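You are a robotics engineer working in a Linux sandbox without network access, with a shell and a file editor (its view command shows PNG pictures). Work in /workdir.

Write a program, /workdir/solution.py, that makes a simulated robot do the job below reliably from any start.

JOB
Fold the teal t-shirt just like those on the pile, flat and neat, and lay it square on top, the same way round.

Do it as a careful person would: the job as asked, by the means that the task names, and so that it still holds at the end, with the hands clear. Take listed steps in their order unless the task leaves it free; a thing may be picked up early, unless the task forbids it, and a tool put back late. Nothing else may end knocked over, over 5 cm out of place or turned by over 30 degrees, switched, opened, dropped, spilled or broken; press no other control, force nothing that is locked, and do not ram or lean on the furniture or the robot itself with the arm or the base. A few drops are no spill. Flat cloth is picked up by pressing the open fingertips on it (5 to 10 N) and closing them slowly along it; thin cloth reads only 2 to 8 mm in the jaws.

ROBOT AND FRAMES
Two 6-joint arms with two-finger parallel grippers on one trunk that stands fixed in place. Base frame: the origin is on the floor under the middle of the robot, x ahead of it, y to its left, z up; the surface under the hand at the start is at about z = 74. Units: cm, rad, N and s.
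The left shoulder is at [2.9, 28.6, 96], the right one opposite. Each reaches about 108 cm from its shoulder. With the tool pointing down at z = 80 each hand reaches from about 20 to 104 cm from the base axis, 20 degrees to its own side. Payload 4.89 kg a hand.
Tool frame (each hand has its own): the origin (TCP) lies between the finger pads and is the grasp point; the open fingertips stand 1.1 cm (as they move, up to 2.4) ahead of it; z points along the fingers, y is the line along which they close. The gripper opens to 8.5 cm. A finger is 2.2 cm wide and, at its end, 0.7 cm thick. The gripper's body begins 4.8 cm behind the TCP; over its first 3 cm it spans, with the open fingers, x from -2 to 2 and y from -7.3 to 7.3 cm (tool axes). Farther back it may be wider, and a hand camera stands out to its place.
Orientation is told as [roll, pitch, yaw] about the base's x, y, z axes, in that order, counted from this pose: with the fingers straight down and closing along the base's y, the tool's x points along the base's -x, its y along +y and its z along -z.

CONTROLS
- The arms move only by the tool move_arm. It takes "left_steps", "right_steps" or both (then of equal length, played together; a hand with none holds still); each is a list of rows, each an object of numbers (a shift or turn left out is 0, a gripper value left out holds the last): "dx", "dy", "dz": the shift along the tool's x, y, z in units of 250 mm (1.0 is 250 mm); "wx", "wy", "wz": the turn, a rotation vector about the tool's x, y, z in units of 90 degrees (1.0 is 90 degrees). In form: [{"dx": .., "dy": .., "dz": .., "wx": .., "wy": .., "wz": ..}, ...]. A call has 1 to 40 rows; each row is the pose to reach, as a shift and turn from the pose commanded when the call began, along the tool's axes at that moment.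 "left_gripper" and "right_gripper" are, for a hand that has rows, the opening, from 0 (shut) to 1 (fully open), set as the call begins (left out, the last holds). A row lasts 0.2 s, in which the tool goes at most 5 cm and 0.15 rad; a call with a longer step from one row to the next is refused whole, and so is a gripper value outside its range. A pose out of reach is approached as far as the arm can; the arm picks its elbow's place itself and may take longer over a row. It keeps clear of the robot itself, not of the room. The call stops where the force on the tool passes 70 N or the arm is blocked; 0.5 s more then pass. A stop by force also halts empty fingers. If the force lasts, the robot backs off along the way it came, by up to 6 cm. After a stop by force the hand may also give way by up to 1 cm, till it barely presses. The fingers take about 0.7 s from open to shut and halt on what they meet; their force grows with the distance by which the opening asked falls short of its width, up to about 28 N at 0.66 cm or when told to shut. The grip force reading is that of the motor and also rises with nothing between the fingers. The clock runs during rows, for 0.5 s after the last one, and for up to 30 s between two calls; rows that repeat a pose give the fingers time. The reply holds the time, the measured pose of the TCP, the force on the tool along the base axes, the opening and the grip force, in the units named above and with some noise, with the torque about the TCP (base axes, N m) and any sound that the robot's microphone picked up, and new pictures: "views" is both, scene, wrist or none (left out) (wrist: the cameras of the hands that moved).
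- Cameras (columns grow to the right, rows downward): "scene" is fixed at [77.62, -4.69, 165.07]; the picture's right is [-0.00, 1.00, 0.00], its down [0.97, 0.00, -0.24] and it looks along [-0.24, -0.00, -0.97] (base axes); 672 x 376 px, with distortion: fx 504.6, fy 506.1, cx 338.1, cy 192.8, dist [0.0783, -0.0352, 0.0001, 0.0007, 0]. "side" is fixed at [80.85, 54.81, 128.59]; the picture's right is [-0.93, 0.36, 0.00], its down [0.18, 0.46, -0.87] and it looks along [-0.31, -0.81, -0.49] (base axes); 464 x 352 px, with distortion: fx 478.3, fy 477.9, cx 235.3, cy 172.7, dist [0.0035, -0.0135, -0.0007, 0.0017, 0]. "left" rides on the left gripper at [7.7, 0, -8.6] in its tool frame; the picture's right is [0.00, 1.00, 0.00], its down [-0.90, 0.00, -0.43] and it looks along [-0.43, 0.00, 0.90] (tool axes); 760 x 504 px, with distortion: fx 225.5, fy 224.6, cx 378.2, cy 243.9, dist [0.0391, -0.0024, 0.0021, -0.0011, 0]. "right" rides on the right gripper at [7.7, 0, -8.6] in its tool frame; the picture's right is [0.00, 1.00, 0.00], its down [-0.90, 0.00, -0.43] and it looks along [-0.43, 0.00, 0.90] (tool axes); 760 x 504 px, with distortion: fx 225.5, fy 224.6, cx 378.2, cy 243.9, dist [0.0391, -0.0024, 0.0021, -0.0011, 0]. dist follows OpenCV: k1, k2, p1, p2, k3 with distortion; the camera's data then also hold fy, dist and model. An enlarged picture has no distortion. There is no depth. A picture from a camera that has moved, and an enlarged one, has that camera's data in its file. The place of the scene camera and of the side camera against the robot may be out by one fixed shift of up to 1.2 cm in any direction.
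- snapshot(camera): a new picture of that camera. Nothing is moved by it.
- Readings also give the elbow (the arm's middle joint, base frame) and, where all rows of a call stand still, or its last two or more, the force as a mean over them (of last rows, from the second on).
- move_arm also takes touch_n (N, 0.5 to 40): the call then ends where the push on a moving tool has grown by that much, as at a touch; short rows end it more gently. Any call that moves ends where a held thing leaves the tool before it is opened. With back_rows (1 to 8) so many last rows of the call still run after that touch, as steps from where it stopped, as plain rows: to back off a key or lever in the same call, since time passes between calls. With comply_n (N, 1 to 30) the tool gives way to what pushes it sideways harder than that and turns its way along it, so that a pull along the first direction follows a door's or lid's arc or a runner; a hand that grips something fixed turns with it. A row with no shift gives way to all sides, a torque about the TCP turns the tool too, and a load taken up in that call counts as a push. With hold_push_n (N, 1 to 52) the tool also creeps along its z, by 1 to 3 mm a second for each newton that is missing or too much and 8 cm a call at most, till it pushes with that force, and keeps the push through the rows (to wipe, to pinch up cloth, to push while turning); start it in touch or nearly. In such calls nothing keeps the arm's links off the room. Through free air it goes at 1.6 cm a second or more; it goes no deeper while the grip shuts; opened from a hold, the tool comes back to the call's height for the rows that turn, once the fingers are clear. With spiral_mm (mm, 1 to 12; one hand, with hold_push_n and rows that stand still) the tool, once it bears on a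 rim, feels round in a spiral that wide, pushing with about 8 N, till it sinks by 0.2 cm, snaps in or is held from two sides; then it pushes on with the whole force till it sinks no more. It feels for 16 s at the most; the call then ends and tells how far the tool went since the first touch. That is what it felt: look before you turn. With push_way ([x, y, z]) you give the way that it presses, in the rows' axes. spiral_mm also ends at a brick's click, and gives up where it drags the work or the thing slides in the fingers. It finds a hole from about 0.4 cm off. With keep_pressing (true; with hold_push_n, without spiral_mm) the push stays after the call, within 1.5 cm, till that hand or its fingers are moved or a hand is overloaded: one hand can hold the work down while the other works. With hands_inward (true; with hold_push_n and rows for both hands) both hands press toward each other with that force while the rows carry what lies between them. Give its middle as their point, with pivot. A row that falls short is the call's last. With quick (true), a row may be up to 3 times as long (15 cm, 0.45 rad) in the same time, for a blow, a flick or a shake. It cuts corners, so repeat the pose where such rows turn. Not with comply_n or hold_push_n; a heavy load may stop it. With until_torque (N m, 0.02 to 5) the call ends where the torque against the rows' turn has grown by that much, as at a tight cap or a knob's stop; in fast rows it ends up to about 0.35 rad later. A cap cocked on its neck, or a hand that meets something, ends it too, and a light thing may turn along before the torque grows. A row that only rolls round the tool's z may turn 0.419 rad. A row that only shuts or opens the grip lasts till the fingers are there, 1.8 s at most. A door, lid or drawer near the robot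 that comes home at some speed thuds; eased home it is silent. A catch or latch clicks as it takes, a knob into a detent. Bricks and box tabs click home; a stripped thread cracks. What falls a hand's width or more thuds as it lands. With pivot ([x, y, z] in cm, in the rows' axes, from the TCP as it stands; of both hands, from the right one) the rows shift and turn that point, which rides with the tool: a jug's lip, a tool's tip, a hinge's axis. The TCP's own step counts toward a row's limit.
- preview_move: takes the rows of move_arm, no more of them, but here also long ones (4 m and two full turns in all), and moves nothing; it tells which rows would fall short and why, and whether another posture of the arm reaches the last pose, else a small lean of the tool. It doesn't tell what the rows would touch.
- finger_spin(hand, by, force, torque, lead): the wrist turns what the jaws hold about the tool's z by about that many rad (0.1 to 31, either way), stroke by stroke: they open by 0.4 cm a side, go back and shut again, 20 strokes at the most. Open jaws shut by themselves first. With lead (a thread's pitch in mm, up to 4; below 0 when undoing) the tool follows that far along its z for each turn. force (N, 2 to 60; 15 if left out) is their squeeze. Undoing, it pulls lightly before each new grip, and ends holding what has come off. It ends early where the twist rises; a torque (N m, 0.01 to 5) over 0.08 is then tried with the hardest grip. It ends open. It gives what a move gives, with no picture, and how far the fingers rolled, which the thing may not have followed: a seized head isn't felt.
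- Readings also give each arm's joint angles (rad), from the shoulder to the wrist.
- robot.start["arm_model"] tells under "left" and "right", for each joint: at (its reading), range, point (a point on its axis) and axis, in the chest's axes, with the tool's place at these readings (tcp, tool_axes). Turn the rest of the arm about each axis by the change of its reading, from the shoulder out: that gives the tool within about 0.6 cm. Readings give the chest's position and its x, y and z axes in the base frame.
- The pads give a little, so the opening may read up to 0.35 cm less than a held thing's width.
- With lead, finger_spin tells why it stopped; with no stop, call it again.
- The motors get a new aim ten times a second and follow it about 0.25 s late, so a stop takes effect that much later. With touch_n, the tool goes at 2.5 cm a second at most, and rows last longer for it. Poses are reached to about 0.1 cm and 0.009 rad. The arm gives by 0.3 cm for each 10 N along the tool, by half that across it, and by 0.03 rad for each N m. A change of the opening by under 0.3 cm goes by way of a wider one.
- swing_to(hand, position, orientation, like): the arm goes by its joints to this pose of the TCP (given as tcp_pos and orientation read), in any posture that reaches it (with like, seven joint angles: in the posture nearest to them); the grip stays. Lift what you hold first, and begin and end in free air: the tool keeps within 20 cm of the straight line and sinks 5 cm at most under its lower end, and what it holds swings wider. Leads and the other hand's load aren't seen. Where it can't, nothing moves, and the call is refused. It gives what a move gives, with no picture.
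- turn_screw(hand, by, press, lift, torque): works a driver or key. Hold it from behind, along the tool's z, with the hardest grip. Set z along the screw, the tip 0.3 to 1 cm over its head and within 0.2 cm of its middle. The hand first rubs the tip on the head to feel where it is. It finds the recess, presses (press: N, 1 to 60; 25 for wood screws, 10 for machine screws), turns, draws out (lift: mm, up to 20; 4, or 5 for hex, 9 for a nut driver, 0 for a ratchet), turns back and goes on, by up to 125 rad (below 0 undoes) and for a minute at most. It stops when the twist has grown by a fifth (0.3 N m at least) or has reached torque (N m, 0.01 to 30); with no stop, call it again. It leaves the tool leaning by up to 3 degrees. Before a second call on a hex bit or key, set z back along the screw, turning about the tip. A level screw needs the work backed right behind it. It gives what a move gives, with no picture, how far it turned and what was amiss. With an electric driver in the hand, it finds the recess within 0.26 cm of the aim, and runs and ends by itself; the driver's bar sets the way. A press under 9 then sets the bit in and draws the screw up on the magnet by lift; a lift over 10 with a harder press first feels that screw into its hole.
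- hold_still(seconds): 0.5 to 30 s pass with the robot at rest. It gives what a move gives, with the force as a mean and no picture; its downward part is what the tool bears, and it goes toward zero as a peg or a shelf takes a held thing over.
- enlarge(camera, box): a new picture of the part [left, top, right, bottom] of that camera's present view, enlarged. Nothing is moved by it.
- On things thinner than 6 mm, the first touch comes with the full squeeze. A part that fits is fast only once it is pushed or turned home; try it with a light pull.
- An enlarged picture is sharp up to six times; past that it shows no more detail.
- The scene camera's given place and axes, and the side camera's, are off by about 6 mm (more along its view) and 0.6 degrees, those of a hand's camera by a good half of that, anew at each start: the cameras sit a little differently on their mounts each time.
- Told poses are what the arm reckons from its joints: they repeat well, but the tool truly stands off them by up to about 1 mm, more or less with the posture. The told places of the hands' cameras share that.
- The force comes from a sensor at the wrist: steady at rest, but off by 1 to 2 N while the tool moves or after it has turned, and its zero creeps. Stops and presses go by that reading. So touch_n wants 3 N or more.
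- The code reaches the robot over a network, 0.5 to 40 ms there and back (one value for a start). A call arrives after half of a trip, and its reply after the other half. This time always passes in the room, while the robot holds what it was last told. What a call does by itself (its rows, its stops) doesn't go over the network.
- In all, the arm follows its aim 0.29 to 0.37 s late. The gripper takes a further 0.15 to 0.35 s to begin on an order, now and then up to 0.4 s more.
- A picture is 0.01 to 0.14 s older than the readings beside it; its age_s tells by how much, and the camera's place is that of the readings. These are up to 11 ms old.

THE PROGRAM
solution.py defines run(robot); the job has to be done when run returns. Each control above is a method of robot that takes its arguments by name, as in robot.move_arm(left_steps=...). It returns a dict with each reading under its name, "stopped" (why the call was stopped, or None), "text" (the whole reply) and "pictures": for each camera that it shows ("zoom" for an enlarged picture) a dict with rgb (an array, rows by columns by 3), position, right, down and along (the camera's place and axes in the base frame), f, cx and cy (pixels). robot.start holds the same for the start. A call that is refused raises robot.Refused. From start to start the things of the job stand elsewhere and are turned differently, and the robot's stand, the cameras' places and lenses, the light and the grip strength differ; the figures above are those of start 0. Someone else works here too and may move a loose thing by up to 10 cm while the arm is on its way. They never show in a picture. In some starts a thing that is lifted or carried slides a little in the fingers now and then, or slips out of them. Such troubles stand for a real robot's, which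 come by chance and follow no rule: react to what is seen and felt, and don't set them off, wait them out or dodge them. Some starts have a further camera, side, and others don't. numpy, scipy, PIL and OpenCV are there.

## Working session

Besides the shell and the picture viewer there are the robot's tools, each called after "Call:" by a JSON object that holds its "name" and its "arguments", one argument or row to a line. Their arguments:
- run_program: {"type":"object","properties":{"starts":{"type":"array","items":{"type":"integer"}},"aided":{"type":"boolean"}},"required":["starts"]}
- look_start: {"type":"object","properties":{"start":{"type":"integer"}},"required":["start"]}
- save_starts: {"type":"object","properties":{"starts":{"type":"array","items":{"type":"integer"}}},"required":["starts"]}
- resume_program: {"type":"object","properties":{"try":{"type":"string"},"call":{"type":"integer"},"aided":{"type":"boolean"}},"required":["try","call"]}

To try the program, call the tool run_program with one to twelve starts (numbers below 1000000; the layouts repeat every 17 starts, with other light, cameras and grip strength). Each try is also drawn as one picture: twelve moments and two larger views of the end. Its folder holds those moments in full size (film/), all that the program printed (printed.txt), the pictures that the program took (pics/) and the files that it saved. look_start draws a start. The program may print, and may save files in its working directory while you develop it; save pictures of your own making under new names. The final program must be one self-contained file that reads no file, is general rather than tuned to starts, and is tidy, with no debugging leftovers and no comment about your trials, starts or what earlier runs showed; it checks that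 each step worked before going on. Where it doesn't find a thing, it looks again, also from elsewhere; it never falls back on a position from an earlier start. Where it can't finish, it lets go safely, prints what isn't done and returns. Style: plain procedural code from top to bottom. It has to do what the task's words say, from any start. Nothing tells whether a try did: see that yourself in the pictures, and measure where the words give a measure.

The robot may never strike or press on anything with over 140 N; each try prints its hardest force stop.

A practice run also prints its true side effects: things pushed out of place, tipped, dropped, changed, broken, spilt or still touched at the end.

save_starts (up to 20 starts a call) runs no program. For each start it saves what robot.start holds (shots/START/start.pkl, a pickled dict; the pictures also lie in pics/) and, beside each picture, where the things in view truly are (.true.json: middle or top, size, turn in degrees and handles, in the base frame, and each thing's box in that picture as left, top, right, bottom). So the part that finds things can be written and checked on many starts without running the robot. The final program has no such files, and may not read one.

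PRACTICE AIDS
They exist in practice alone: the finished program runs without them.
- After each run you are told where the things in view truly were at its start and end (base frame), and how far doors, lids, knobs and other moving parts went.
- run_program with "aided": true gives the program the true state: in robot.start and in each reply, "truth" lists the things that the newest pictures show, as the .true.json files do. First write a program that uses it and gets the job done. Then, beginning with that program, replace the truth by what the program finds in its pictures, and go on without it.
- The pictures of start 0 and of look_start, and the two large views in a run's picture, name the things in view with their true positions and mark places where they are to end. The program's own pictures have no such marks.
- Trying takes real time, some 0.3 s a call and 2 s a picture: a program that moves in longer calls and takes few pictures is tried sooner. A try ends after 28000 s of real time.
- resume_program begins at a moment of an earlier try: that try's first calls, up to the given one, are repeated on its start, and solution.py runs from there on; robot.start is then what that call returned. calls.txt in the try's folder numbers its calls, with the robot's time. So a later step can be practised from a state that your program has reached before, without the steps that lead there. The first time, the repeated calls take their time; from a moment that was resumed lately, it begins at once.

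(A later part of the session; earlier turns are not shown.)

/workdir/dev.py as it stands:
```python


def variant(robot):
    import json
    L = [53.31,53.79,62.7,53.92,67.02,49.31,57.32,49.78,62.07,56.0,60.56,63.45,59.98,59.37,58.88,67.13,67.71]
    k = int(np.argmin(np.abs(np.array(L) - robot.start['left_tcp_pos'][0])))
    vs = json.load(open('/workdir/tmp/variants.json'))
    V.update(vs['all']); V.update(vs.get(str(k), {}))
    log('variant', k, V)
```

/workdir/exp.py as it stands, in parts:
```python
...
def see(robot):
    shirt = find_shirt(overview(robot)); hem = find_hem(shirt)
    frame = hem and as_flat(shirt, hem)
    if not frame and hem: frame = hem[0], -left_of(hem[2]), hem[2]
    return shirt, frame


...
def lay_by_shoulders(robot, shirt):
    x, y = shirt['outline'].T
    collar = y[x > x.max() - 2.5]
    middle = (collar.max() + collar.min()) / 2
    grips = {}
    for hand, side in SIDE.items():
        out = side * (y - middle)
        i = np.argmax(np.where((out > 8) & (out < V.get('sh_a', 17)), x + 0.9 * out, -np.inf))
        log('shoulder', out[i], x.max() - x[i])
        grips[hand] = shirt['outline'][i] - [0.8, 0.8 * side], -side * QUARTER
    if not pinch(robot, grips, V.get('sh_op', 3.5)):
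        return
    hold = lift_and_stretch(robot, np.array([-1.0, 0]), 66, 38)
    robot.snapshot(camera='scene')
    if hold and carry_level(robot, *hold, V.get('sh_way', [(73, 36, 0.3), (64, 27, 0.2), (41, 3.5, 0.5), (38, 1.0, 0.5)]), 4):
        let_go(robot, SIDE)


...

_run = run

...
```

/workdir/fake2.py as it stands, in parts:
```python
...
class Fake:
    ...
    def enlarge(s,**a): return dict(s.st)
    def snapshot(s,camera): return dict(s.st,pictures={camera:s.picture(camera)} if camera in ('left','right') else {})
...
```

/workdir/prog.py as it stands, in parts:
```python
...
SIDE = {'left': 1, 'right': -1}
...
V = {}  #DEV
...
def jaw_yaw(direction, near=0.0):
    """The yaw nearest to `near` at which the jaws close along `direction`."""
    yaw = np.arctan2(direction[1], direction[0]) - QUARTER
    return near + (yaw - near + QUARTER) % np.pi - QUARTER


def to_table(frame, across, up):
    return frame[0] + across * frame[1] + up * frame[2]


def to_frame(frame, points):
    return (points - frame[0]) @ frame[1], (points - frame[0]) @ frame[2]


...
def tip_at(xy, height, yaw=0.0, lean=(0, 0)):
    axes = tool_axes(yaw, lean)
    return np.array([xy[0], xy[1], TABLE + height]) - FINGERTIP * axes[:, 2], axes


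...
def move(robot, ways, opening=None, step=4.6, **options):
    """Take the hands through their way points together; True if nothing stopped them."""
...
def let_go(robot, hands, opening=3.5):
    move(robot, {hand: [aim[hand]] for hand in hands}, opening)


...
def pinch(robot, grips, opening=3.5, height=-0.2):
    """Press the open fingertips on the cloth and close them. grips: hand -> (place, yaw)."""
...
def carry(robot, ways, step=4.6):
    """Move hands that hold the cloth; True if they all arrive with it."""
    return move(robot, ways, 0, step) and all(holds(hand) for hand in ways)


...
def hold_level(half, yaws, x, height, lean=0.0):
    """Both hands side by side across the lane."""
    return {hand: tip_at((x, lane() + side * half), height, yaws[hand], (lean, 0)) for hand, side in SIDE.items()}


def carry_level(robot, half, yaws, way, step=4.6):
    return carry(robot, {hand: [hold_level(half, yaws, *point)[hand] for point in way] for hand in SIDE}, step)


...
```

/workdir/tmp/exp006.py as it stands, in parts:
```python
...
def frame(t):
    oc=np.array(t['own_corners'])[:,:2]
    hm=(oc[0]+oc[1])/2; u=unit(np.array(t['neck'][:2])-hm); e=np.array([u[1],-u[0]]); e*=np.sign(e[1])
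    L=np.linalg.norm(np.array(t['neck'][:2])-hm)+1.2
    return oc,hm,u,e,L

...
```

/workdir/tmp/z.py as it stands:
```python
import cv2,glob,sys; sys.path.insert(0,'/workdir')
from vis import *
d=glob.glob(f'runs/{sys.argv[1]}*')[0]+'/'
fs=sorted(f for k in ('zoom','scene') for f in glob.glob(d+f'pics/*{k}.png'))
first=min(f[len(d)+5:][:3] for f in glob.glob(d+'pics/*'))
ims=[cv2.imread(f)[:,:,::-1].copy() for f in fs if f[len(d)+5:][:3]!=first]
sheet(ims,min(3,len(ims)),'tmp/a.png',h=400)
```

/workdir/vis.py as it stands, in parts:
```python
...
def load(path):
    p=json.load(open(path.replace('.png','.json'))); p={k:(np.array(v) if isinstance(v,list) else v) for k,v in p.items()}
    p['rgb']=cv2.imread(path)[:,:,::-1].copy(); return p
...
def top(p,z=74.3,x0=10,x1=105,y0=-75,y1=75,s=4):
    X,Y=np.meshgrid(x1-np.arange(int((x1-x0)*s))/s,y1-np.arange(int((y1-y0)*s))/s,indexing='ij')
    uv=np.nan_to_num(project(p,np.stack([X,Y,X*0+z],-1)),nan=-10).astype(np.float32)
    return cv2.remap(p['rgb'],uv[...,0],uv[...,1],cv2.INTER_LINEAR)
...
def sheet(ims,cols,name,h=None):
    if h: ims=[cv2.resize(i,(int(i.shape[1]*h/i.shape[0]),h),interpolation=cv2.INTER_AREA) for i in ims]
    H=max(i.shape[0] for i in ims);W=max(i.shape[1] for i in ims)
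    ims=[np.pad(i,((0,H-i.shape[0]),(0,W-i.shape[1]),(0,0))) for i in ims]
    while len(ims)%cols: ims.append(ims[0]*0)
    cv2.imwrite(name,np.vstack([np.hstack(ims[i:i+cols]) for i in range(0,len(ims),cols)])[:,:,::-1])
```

```bash
cd /workdir; python3 tmp/z.py 016; cut -c1-250 runs/016_start5/log.txt
```

```text
variant 0 {'exp': 'exp5'}
t=83.1  ('l', [52.03, 15.0, 116.37], [-4.3, -4.4, 1.3], 3.51, 0.0) ('r', [52.03, -14.92, 116.36], [1.9, -3.2, 0.4], 3.51, 0.1)
LOOK 83.1 [[[51.2, 0.7, 74.6], [[31.1, 19.1, 75.2], [30.2, -8.1, 75.0], [60.7, -22.2, 75.3], [64.6, 13.6, 75.8]], [69.3, -0.2, 74.8], 76.9, [[28.2, -9.3, 74.8], [59.7, -23.1, 74.4], [64.9, 18.4, 74.3], [31.1, 19.1, 75.2]]]] []
shoulder 16.94 5.28
shoulder 16.73 5.71
PINCH ('left', [64.4, 17.3], -1.57) ('right', [64.0, -14.8], 1.57)
t=87.4  ('l', [64.35, 17.25, 76.62], [-1.4, 2.8, 11.3], 3.59, 1.6) ('r', [63.92, -14.78, 76.45], [0.5, -0.9, 7.8], 3.56, 0.7)
t=93.1  ('l', [64.29, 17.21, 76.76], [-2.3, -0.5, 13.3], 0.43, 22.8) ('r', [63.92, -14.73, 76.56], [-1.8, 0.6, 9.1], 0.35, 6.4)
t=96.0  ('l', [65.95, 15.02, 114.38], [-0.2, 0.1, -0.7], 0.43, 22.5) ('r', [65.99, -14.91, 114.29], [-0.5, 0.1, -0.6], 0.35, 6.2)
t=98.5 stopped in row 2 (right hand): the force on the tool changed by as muc ('l', [65.97, 18.82, 114.37], [-0.3, -2.5, 0.3], 0.43, 22.8) ('r', [66.02, -18.7, 114.34], [0.9, 2.5, 0.4], 0.35, 6.2)
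t=102.8  ('l', [36.84, 18.38, 77.15], [1.4, -2.4, 1.7], 0.41, 22.2) ('r', [36.71, -18.44, 77.22], [0.9, 1.0, 0.0], 0.35, 6.3)
t=104.3  ('l', [36.83, 18.37, 77.15], [1.4, -1.0, 1.6], 3.51, 0.1) ('r', [36.71, -18.44, 77.21], [1.0, -1.0, 0.2], 3.56, 0.1)
t=108.0  ('l', [52.01, 15.01, 116.42], [-3.4, -4.1, 1.8], 3.51, 0.0) ('r', [51.98, -15.0, 116.4], [2.5, -3.4, 0.6], 3.56, 0.0)
LOOK 108.0 [[[50.5, -1.2, 74.6], [[67.9, 16.0, 74.2], [70.1, -14.2, 74.1], [41.9, -23.4, 74.2], [35.6, 14.1, 74.7]], [41.2, -2.2, 75.3], 79.1, [[36.7, 18.5, 76.1], [39.3, -22.4, 74.3], [71.2, -15.1, 75.0], [69.8, 16.1, 75.0]]]] []
hem 0.67 [71.62, -0.2] [-1.0, -0.04] 1214.91
flat 36.04 39.25 1.0 [15.85, 15.7, 15.81, 15.86] [16.03, 16.09, 16.23, 16.13] [18.37, 23.19] 1214.91 0.0
```

View /workdir/tmp/a.png

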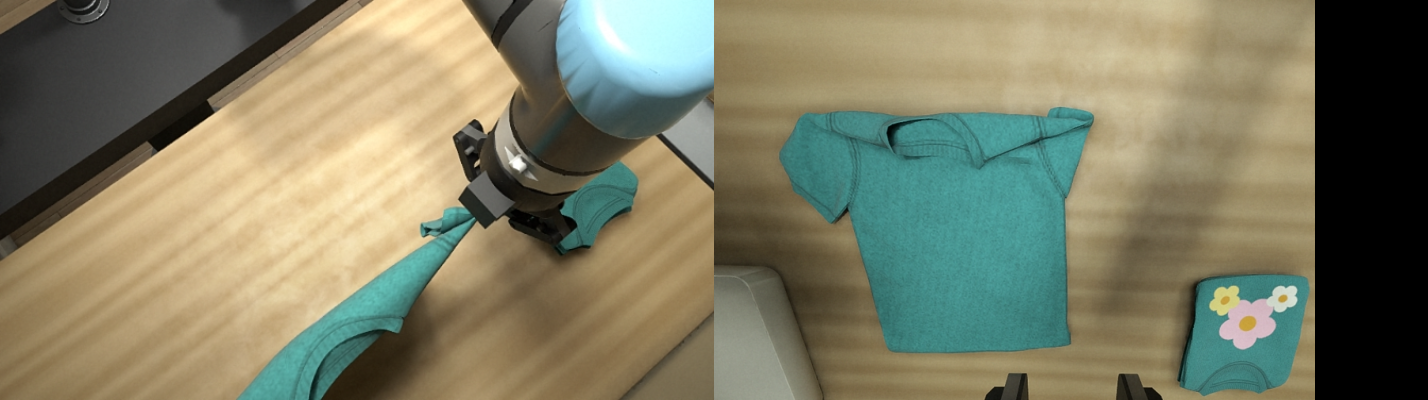

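```bash
cd /workdir; python3 - <<'E'
s=open('exp.py').read()
s=s.replace("""    if hold and carry_level(robot, *hold, V.get('sh_way', [(73, 36, 0.3), (64, 27, 0.2), (41, 3.5, 0.5), (38, 1.0, 0.5)]), 4):
        let_go(robot, SIDE)
""","""    if not hold: return
    half, yaws = hold
    for way in V['sh_ways']:
        if not carry(robot, {h: [hold_level(half - p[3], yaws, *p[:3])[h] for p in way] for h in SIDE}, 4): return
        if way is not V['sh_ways'][-1]: robot.snapshot(camera='scene')
    let_go(robot, SIDE)
""").replace("66, 38)","66, 41)")
open('exp.py','w').write(s)
E
cat prog.py dev.py exp.py > solution.py; echo '{"all":{"exp":"exp5","sh_a":11.8,"sh_op":3,"sh_ways":[[[73,39,0.3,0],[64,28,0.2,0],[45,12,0.3,0]],[[37,3,0.4,0],[35,1,0.4,0]]]}}' > tmp/variants.json
```

```text
(no output)
```

Call:
{"name": "resume_program", "arguments": {
  "try": "015_start5",
  "call": 33,
  "aided": true
}}

```text
start 5: the program ran to its end; ended at 105 s after 12 calls; force stops 0; side effects: none; picture: runs/017_start5/film.png
truly, at the start (base frame, cm): teal t-shirt middle [69.3, 5.8, 76.2], its own corners (two of the hem, then the upper outer ends) [[74.4, 6.5, 74.5], [72.6, 5.6, 74.2], [65.5, 11.5, 74.1], [77.7, -2.0, 74.1]], the middle of its top edge [64.5, 1.4, 74.2], 23% lying open; folded teal t-shirt middle [68.2, 44.6, 77.1], turned -87.0 degrees; folded teal t-shirt middle [69.3, 45.2, 75.0], turned -89.0 degrees
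truly, at the end (base frame, cm): teal t-shirt middle [49.9, -0.5, 74.6], its own corners (two of the hem, then the upper outer ends) [[71.5, 16.2, 74.2], [65.9, -10.4, 74.6], [43.5, -22.8, 74.8], [39.2, 15.8, 74.1]], the middle of its top edge [31.6, -2.3, 74.2], 87% lying open
```

```bash
cd /workdir; python3 tmp/z.py 017; cut -c1-250 runs/017_start5/log.txt | tail -13
```

```text
shoulder 11.58 2.67
PINCH ('left', [67.1, 11.9], -1.57) ('right', [67.0, -9.7], 1.57)
t=87.3  ('l', [66.99, 11.82, 76.53], [-0.9, 0.8, 8.5], 3.08, 0.9) ('r', [67.0, -9.68, 76.49], [0.6, -1.1, 8.7], 3.08, 0.5)
t=88.8  ('l', [66.94, 11.8, 76.61], [-0.3, -0.6, 9.9], 0.32, 22.7) ('r', [66.89, -9.66, 76.58], [-1.3, -0.1, 9.6], 0.27, 22.7)
t=92.2  ('l', [66.01, 9.74, 117.38], [-0.1, 0.2, -0.7], 0.32, 22.8) ('r', [66.05, -9.69, 117.29], [0.3, -0.3, -1.1], 0.27, 23.0)
t=94.2 stopped in row 1 (right hand): the force on the tool changed by as muc ('l', [65.99, 12.42, 117.35], [0.0, -1.7, 0.9], 0.32, 22.8) ('r', [65.99, -12.27, 117.25], [0.5, 1.4, 0.1], 0.27, 23.0)
t=97.8  ('l', [44.24, 12.0, 88.39], [1.2, -1.4, 1.6], 0.32, 22.6) ('r', [44.33, -11.95, 88.39], [-0.7, 0.3, 0.0], 0.27, 22.7)
t=99.5  ('l', [34.07, 12.05, 77.26], [1.1, -1.6, 1.5], 0.32, 22.6) ('r', [34.03, -11.93, 77.31], [0.5, 0.7, 0.0], 0.27, 22.6)
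t=101.0  ('l', [34.06, 12.05, 77.25], [1.0, -0.7, 1.0], 3.51, 0.1) ('r', [34.07, -11.97, 77.31], [-0.1, -0.9, 0.0], 3.48, 0.0)
t=104.8  ('l', [52.02, 15.04, 116.42], [-3.6, -4.9, 1.1], 3.51, 0.1) ('r', [52.05, -15.07, 116.48], [1.3, -2.3, 0.6], 3.48, 0.0)
LOOK 104.8 [[[49.9, -0.5, 74.6], [[71.5, 16.2, 74.2], [65.9, -10.4, 74.6], [43.5, -22.8, 74.8], [39.2, 15.8, 74.1]], [31.6, -2.3, 74.2], 76.7, [[35.9, -16.7, 75.2], [69.0, -13.8, 75.1], [71.5, 16.2, 74.2], [36.0, 18.0, 74.9]]]] []
hem 1.66 [70.75, -0.29] [-1.0, 0.08] 1301.19
flat 40.62 18.36 1.0 [15.9, 15.51, 15.12, 14.9] [14.18, 14.56, 15.2, 15.35] [17.89, 19.25] 1301.19 0.0
```

View /workdir/tmp/a.png

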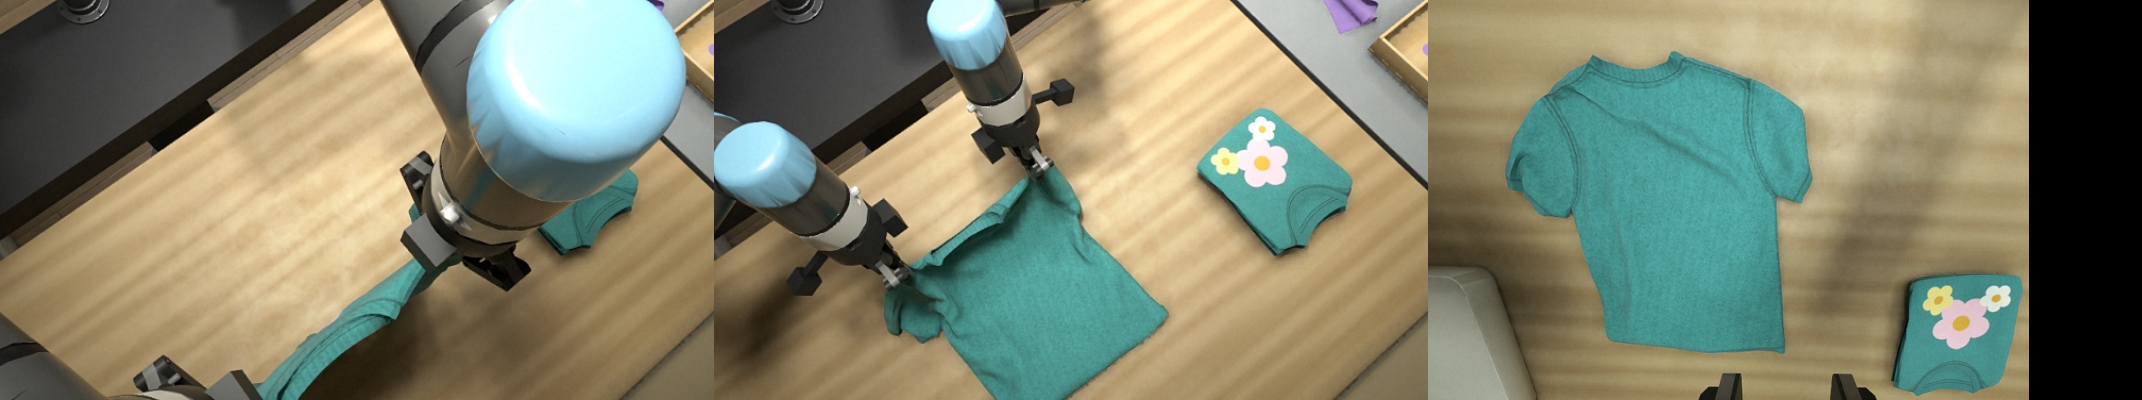

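```bash
cd /workdir; ls runs/015_start5/pics; python3 - <<'E'
from vis import *
import glob
a=cv2.imread(sorted(glob.glob('runs/015_start5/pics/*zoom.png'))[-1])[:,:,::-1]
b=cv2.imread(sorted(glob.glob('runs/015_start5/pics/*scene.png'))[-1])[:,:,::-1]
sheet([cv2.resize(a[230:460,120:500],None,fx=3,fy=3,interpolation=cv2.INTER_CUBIC),cv2.resize(b[200:376,180:440],None,fx=3,fy=3,interpolation=cv2.INTER_CUBIC)],2,'tmp/a.png')
E
```

```text
032_left.json
032_left.png
032_right.json
032_right.png
032_scene.json
032_scene.png
033_left.json
033_left.png
033_right.json
033_right.png
039_scene.json
039_scene.png
041_scene.json
041_scene.png
044_left.json
044_left.png
044_right.json
044_right.png
046_zoom.json
046_zoom.png
```

View /workdir/tmp/a.png

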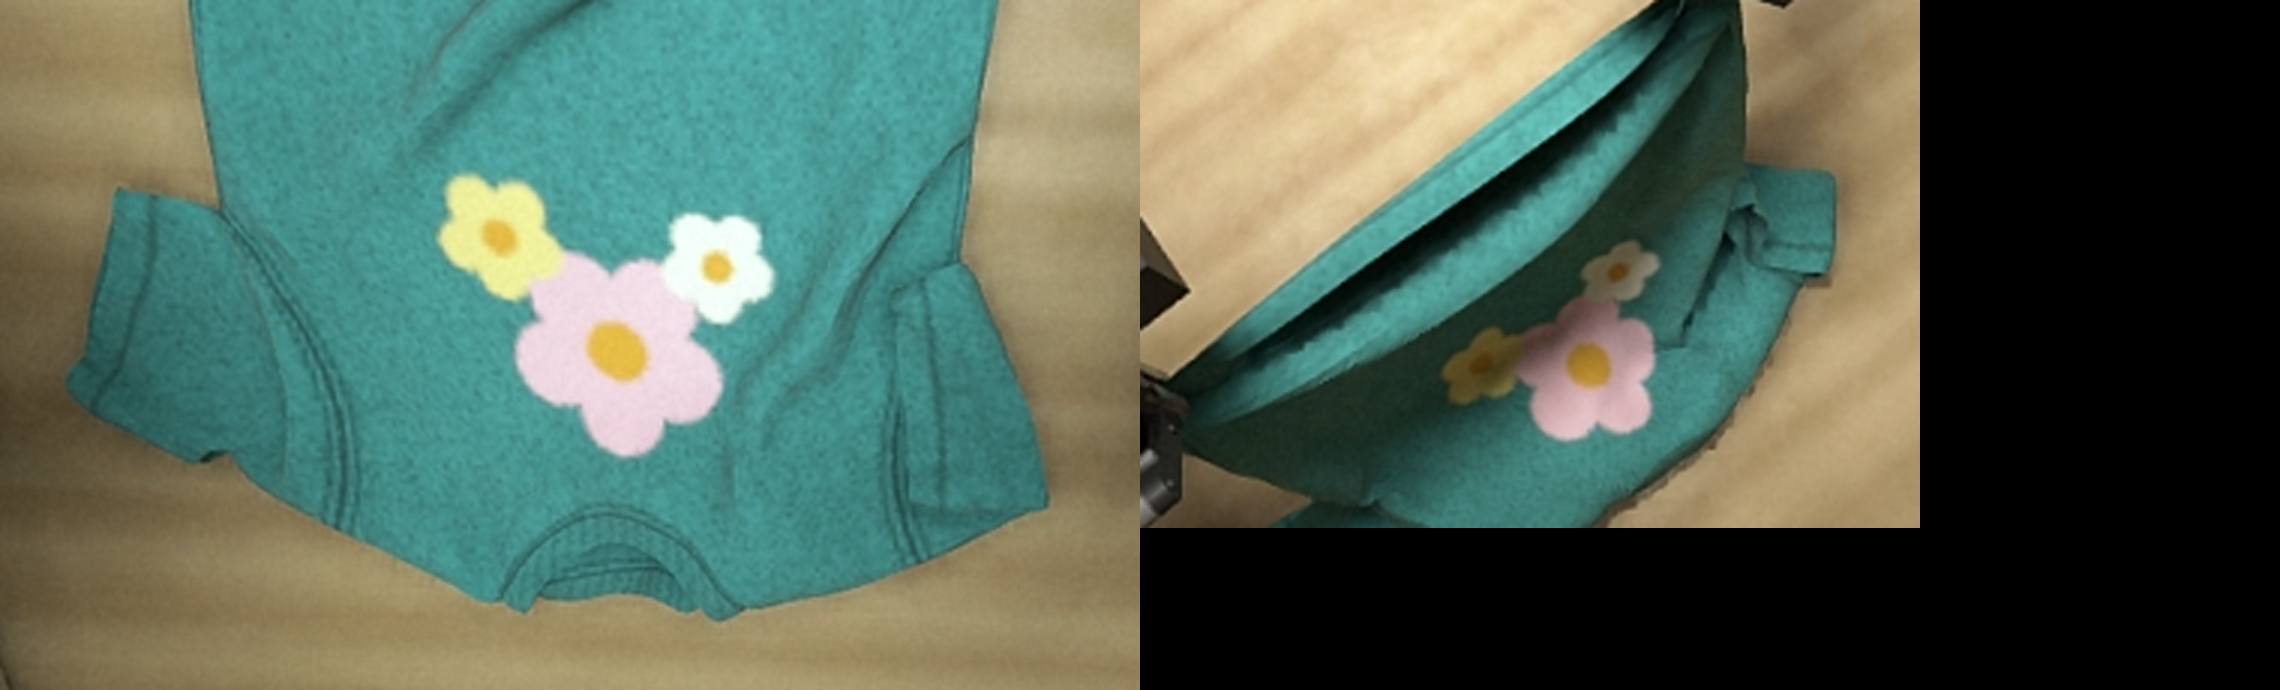

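```bash
cd /workdir; for r in runs/004_start* runs/005_start* runs/006_start*; do grep -h "^TRUE" $r/log.txt | python3 -c "
import sys,re,ast
for l in sys.stdin:
    m=re.search(r'\] (0\.\d+|1\.0) (\d+\.\d)',l)
    if m and float(m.group(1))>0.72: print('$r',l[5:150].strip())
"; done | cut -c1-190
```

```text
runs/005_start1 [46.9, 1.7, 74.5] [[68.5, -15.0, 74.2], [67.2, 15.4, 74.1], [38.9, 16.8, 74.1], [36.4, -19.6, 74.3]] [27.8, 3.7, 74.8] 0.91 77.6 [[32.7, 19.4, 75
runs/005_start1 [46.9, 2.1, 74.5] [[68.1, -14.6, 74.2], [67.6, 15.8, 74.1], [39.8, 16.5, 74.1], [36.3, -19.2, 74.3]] [27.8, 4.3, 74.7] 0.87 77.5 [[32.4, 18.3, 74
runs/005_start10 [48.4, 3.5, 74.5] [[68.6, -13.9, 74.2], [69.0, 14.2, 74.2], [42.5, 17.8, 74.1], [37.0, -16.1, 74.1]] [28.8, 6.0, 74.2] 0.89 77.5 [[33.9, -15.3, 7
runs/005_start10 [48.5, 3.7, 74.5] [[68.5, -13.5, 74.2], [68.9, 14.3, 74.2], [43.0, 16.7, 74.1], [37.1, -16.0, 74.1]] [29.2, 6.7, 74.2] 0.86 77.0 [[34.0, -14.7, 7
runs/005_start11 [48.4, 2.6, 74.5] [[68.9, -15.8, 74.2], [67.9, 16.5, 74.3], [40.8, 18.7, 74.1], [38.3, -16.3, 74.1]] [29.2, 5.4, 74.2] 0.88 77.3 [[34.0, 20.4, 74
runs/005_start3 [47.8, 3.3, 74.6] [[68.8, -13.0, 74.2], [67.9, 13.0, 74.1], [41.6, 16.1, 74.1], [38.5, -15.5, 74.1]] [28.2, 5.6, 74.2] 0.87 77.4 [[33.0, -13.5, 7
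runs/005_start3 [48.2, 3.4, 74.7] [[70.1, -11.7, 74.2], [66.6, 5.4, 75.0], [42.3, 16.3, 74.1], [39.4, -15.6, 74.1]] [28.9, 6.0, 74.2] 0.78 77.3 [[33.6, 19.2, 75.
runs/005_start4 [48.4, 3.0, 74.5] [[68.4, -13.4, 74.9], [68.0, 15.2, 74.2], [42.0, 20.7, 74.1], [38.0, -16.6, 74.1]] [28.8, 5.2, 74.2] 0.89 77.5 [[33.4, 18.9, 75
runs/005_start4 [48.5, 2.7, 74.7] [[68.0, -12.8, 74.9], [66.3, 15.4, 74.2], [46.5, 17.9, 74.1], [38.0, -16.5, 74.1]] [29.1, 6.2, 74.2] 0.8 77.9 [[32.0, 15.7, 75.
runs/005_start5 [47.0, 0.7, 74.6] [[68.0, -16.8, 74.5], [69.4, 15.2, 74.7], [39.1, 18.5, 74.1], [37.3, -19.4, 74.1]] [30.8, 3.1, 74.2] 0.88 77.3 [[32.2, -16.5, 7
runs/005_start5 [47.6, -0.1, 74.6] [[69.0, -15.4, 74.6], [67.5, 2.0, 75.5], [43.4, 16.0, 74.2], [37.6, -19.4, 74.1]] [30.4, 3.6, 74.2] 0.76 77.0 [[31.5, 14.1, 74
runs/005_start5 [48.1, -1.0, 74.7] [[69.0, -16.1, 75.4], [67.7, 0.1, 75.5], [44.1, 15.4, 74.2], [40.5, -19.5, 74.1]] [28.8, 2.5, 74.2] 0.73 77.6 [[32.3, 13.7, 74
runs/006_start1 [51.1, -1.9, 74.6] [[71.4, 13.5, 75.0], [70.5, -13.2, 74.1], [39.0, -23.2, 74.4], [43.2, 17.3, 74.1]] [32.4, -1.7, 77.4] 0.82 78.0 [[33.6, 8.4, 7
runs/006_start2 [51.5, -0.3, 74.7] [[72.8, 12.0, 74.2], [72.0, -15.5, 75.4], [47.9, -14.5, 74.1], [40.4, 15.1, 74.1]] [31.6, 0.4, 74.6] 0.77 77.1 [[33.6, -8.1, 7
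runs/006_start5 [51.0, 0.3, 74.6] [[72.3, 15.5, 74.9], [72.3, -13.3, 74.5], [45.6, -16.5, 74.1], [41.1, 18.8, 74.1]] [31.6, -0.5, 74.2] 0.86 77.7 [[36.0, 17.3, 7
runs/006_start5 [47.7, 1.0, 74.7] [[68.3, 16.6, 74.5], [69.4, -12.4, 74.9], [38.9, -22.2, 74.4], [36.7, 23.5, 74.3]] [38.7, -0.2, 74.2] 0.82 77.5 [[34.0, 21.8, 7
runs/006_start7 [50.5, 1.6, 74.5] [[72.1, 16.5, 74.2], [71.4, -11.6, 74.1], [42.1, -13.6, 74.1], [41.6, 21.3, 74.1]] [31.1, 1.5, 74.2] 0.89 76.8 [[35.1, 18.3, 75
runs/006_start7 [46.6, 0.1, 74.6] [[68.2, 15.4, 74.7], [68.2, -15.5, 74.2], [38.4, -17.1, 74.1], [38.1, 22.2, 74.1]] [39.2, 0.4, 74.2] 0.81 76.9 [[34.1, 20.9, 74
runs/006_start9 [50.4, 0.9, 74.6] [[72.4, 14.2, 74.8], [71.8, -14.1, 74.2], [42.3, -12.4, 74.1], [46.9, 10.0, 74.1]] [30.4, 1.8, 74.2] 0.78 77.0 [[32.5, 10.7, 74grep: runs/004_start0/log.txt: No such file or directory
grep: runs/004_start1/log.txt: No such file or directory
grep: runs/004_start2/log.txt: No such file or directory
grep: runs/004_start3/log.txt: No such file or directory
grep: runs/004_start4/log.txt: No such file or directory
grep: runs/004_start5/log.txt: No such file or directory
grep: runs/004_start6/log.txt: No such file or directory
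grep: runs/004_start7/log.txt: No such file or directory
```

```bash
cd /workdir; python3 - <<'E'
s=open('exp.py').read()
s=s.replace("_run = run",'''def pull_sleeves(robot, shirt, frame):
    across, up = to_frame(frame, shirt['outline'])
    spots = {}
    for hand, side in SIDE.items():
        i = np.argmax(np.where((up > 27) & (up < 33), side * across + 0.15 * up, -np.inf))
        spots[hand] = across[i] - side * 0.6, up[i]
    yaw = jaw_yaw(frame[1])
    if not pinch(robot, {h: (to_table(frame, *s), yaw) for h, s in spots.items()}, 3.0): return
    carry(robot, {h: [tip_at(to_table(frame, *s), 2.5, yaw), tip_at(to_table(frame, s[0] + SIDE[h] * 0.5, 31), 2.5, yaw)] for h, s in spots.items()})
    move(robot, {h: [tip_at(to_table(frame, SIDE[h] * 26, 31), 1.2, yaw)] for h in SIDE}, touch_n=3)
    let_go(robot, SIDE)


def exp6(robot):
    pull_sleeves(robot, *see(robot))
    see(robot)
    robot.enlarge(camera='left', box=[120, 0, 560, 290])


_run = run''')
open('exp.py','w').write(s)
E
cat prog.py dev.py exp.py > solution.py; echo '{"all":{"exp":"exp6"}}' > tmp/variants.json
```

```text
(no output)
```

Call:
{"name": "resume_program", "arguments": {
  "try": "006_start5",
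  "call": 23,
  "aided": true
}}

```text
start 5: the program ran to its end; ended at 76 s after 8 calls; force stops 0; side effects: none; picture: runs/018_start5/film.png
truly, at the start (base frame, cm): teal t-shirt middle [69.3, 5.8, 76.2], its own corners (two of the hem, then the upper outer ends) [[74.4, 6.5, 74.5], [72.6, 5.6, 74.2], [65.5, 11.5, 74.1], [77.7, -2.0, 74.1]], the middle of its top edge [64.5, 1.4, 74.2], 23% lying open; folded teal t-shirt middle [68.2, 44.6, 77.1], turned -87.0 degrees; folded teal t-shirt middle [69.3, 45.2, 75.0], turned -89.0 degrees
truly, at the end (base frame, cm): teal t-shirt middle [50.9, -0.8, 74.5], its own corners (two of the hem, then the upper outer ends) [[71.7, 15.1, 74.9], [72.1, -13.2, 74.6], [46.2, -20.5, 74.4], [40.3, 21.8, 74.4]], the middle of its top edge [32.3, -2.9, 74.2], 89% lying open
```

```bash
cd /workdir; python3 tmp/z.py 018; cut -c1-250 runs/018_start5/log.txt | tail -11
```

```text
flat 42.33 15.76 1.0 [16.18, 15.82, 15.71, 15.6] [15.62, 15.73, 15.59, 15.52] [18.6, 16.46] 1308.38 0.0
PINCH ('left', [40.8, 18.9], -0.03) ('right', [40.6, -16.6], -0.03)
t=66.0  ('l', [40.86, 18.83, 76.68], [-4.7, -5.4, 15.1], 3.13, 1.6) ('r', [40.61, -16.53, 76.54], [0.3, -2.7, 10.5], 3.08, 0.6)
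t=67.5  ('l', [40.87, 18.79, 76.74], [-3.2, -6.3, 17.0], 0.24, 22.6) ('r', [40.63, -16.53, 76.63], [1.7, -1.6, 9.7], 0.24, 22.8)
t=68.6  ('l', [42.52, 19.41, 78.87], [-3.4, -4.2, 1.8], 0.24, 22.5) ('r', [41.47, -17.1, 78.94], [2.0, -2.5, -0.7], 0.24, 22.7)
t=71.1 stopped in row 2 (right hand): the force on the tool changed by as muc ('l', [42.62, 22.55, 78.3], [-0.5, -2.0, -0.3], 0.24, 22.8) ('r', [41.39, -20.8, 78.31], [0.6, 0.8, 0.2], 0.24, 22.5)
t=72.6  ('l', [42.61, 22.54, 78.31], [0.0, 0.3, -0.5], 3.56, 0.0) ('r', [41.39, -20.78, 78.31], [0.2, -0.6, 0.6], 3.51, 0.2)
t=75.4  ('l', [52.06, 14.87, 116.38], [-0.5, 0.0, -0.4], 3.51, 0.1) ('r', [51.99, -14.92, 116.36], [0.1, -0.9, 0.6], 3.51, 0.1)
LOOK 75.4 [[[50.9, -0.8, 74.5], [[71.7, 15.1, 74.9], [72.1, -13.2, 74.6], [46.2, -20.5, 74.4], [40.3, 21.8, 74.4]], [32.3, -2.9, 74.2], 76.2, [[39.3, 21.2, 74.4], [38.5, -19.4, 75.5], [72.4, -14.7, 75.1], [71.9, 15.9, 74.4]]]] []
hem 0.36 [72.6, -0.13] [-1.0, -0.01] 1332.38
flat 41.34 15.02 1.0 [15.84, 16.24, 16.23, 16.43] [15.35, 15.16, 15.17, 14.94] [21.19, 18.83] 1332.38 0.0
```

View /workdir/tmp/a.png

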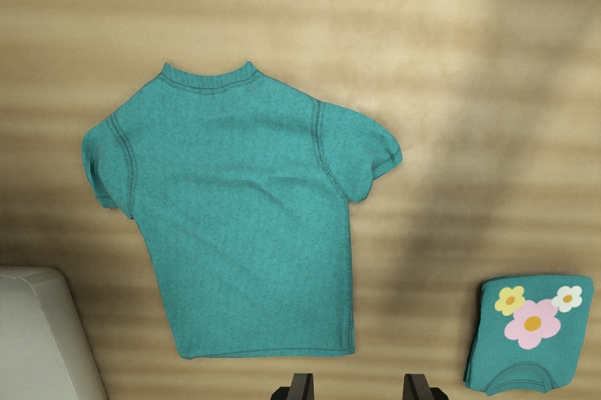

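```bash
cd /workdir; python3 - <<'E'
from vis import *
import json
t=json.load(open('shots/5/pics/000_scene.true.json')); print([x for x in (t if isinstance(t,list) else t.get('things',t)) if 'folded' in x['name']])
ims=[]
c=np.array([68.2,44.6]);a=np.radians(3);u=np.array([np.cos(a),np.sin(a)]);e=np.array([-u[1],u[0]])
for n in ('034','035'):
    p=load(f'runs/011_start5/pics/{n}_left.png'); print(p['position'])
    for z in (78.2,76.5):
        im=top(p,z,52,85,29,61,14).copy()
        P=np.array([c+i*11.45*u+j*9.45*e for i,j in ((1,1),(1,-1),(-1,-1),(-1,1))])
        cv2.polylines(im,[np.c_[(61-P[:,1])*14,(85-P[:,0])*14].astype(np.int32)],True,(255,0,0),1); ims.append(im)
sheet(ims,4,'tmp/a.png')
E
```

```text
[{'name': 'folded teal t-shirt', 'centre': [68.2, 44.6, 77.1], 'size': [18.9, 22.9, 2.1], 'yaw': -87.0, 'tilt': 0, 'foot_top_z': [76.1, 78.2], 'box': [454, 100, 601, 239]}, {'name': 'folded teal t-shirt', 'centre': [69.3, 45.2, 75.0], 'size': [18.9, 22.9, 2.1], 'yaw': -89.0, 'tilt': 0, 'foot_top_z': [73.8, 76.2], 'box': [474, 177, 600, 241]}]
[ 62.87  51.25 116.  ]
[ 62.93  37.19 115.94]
```

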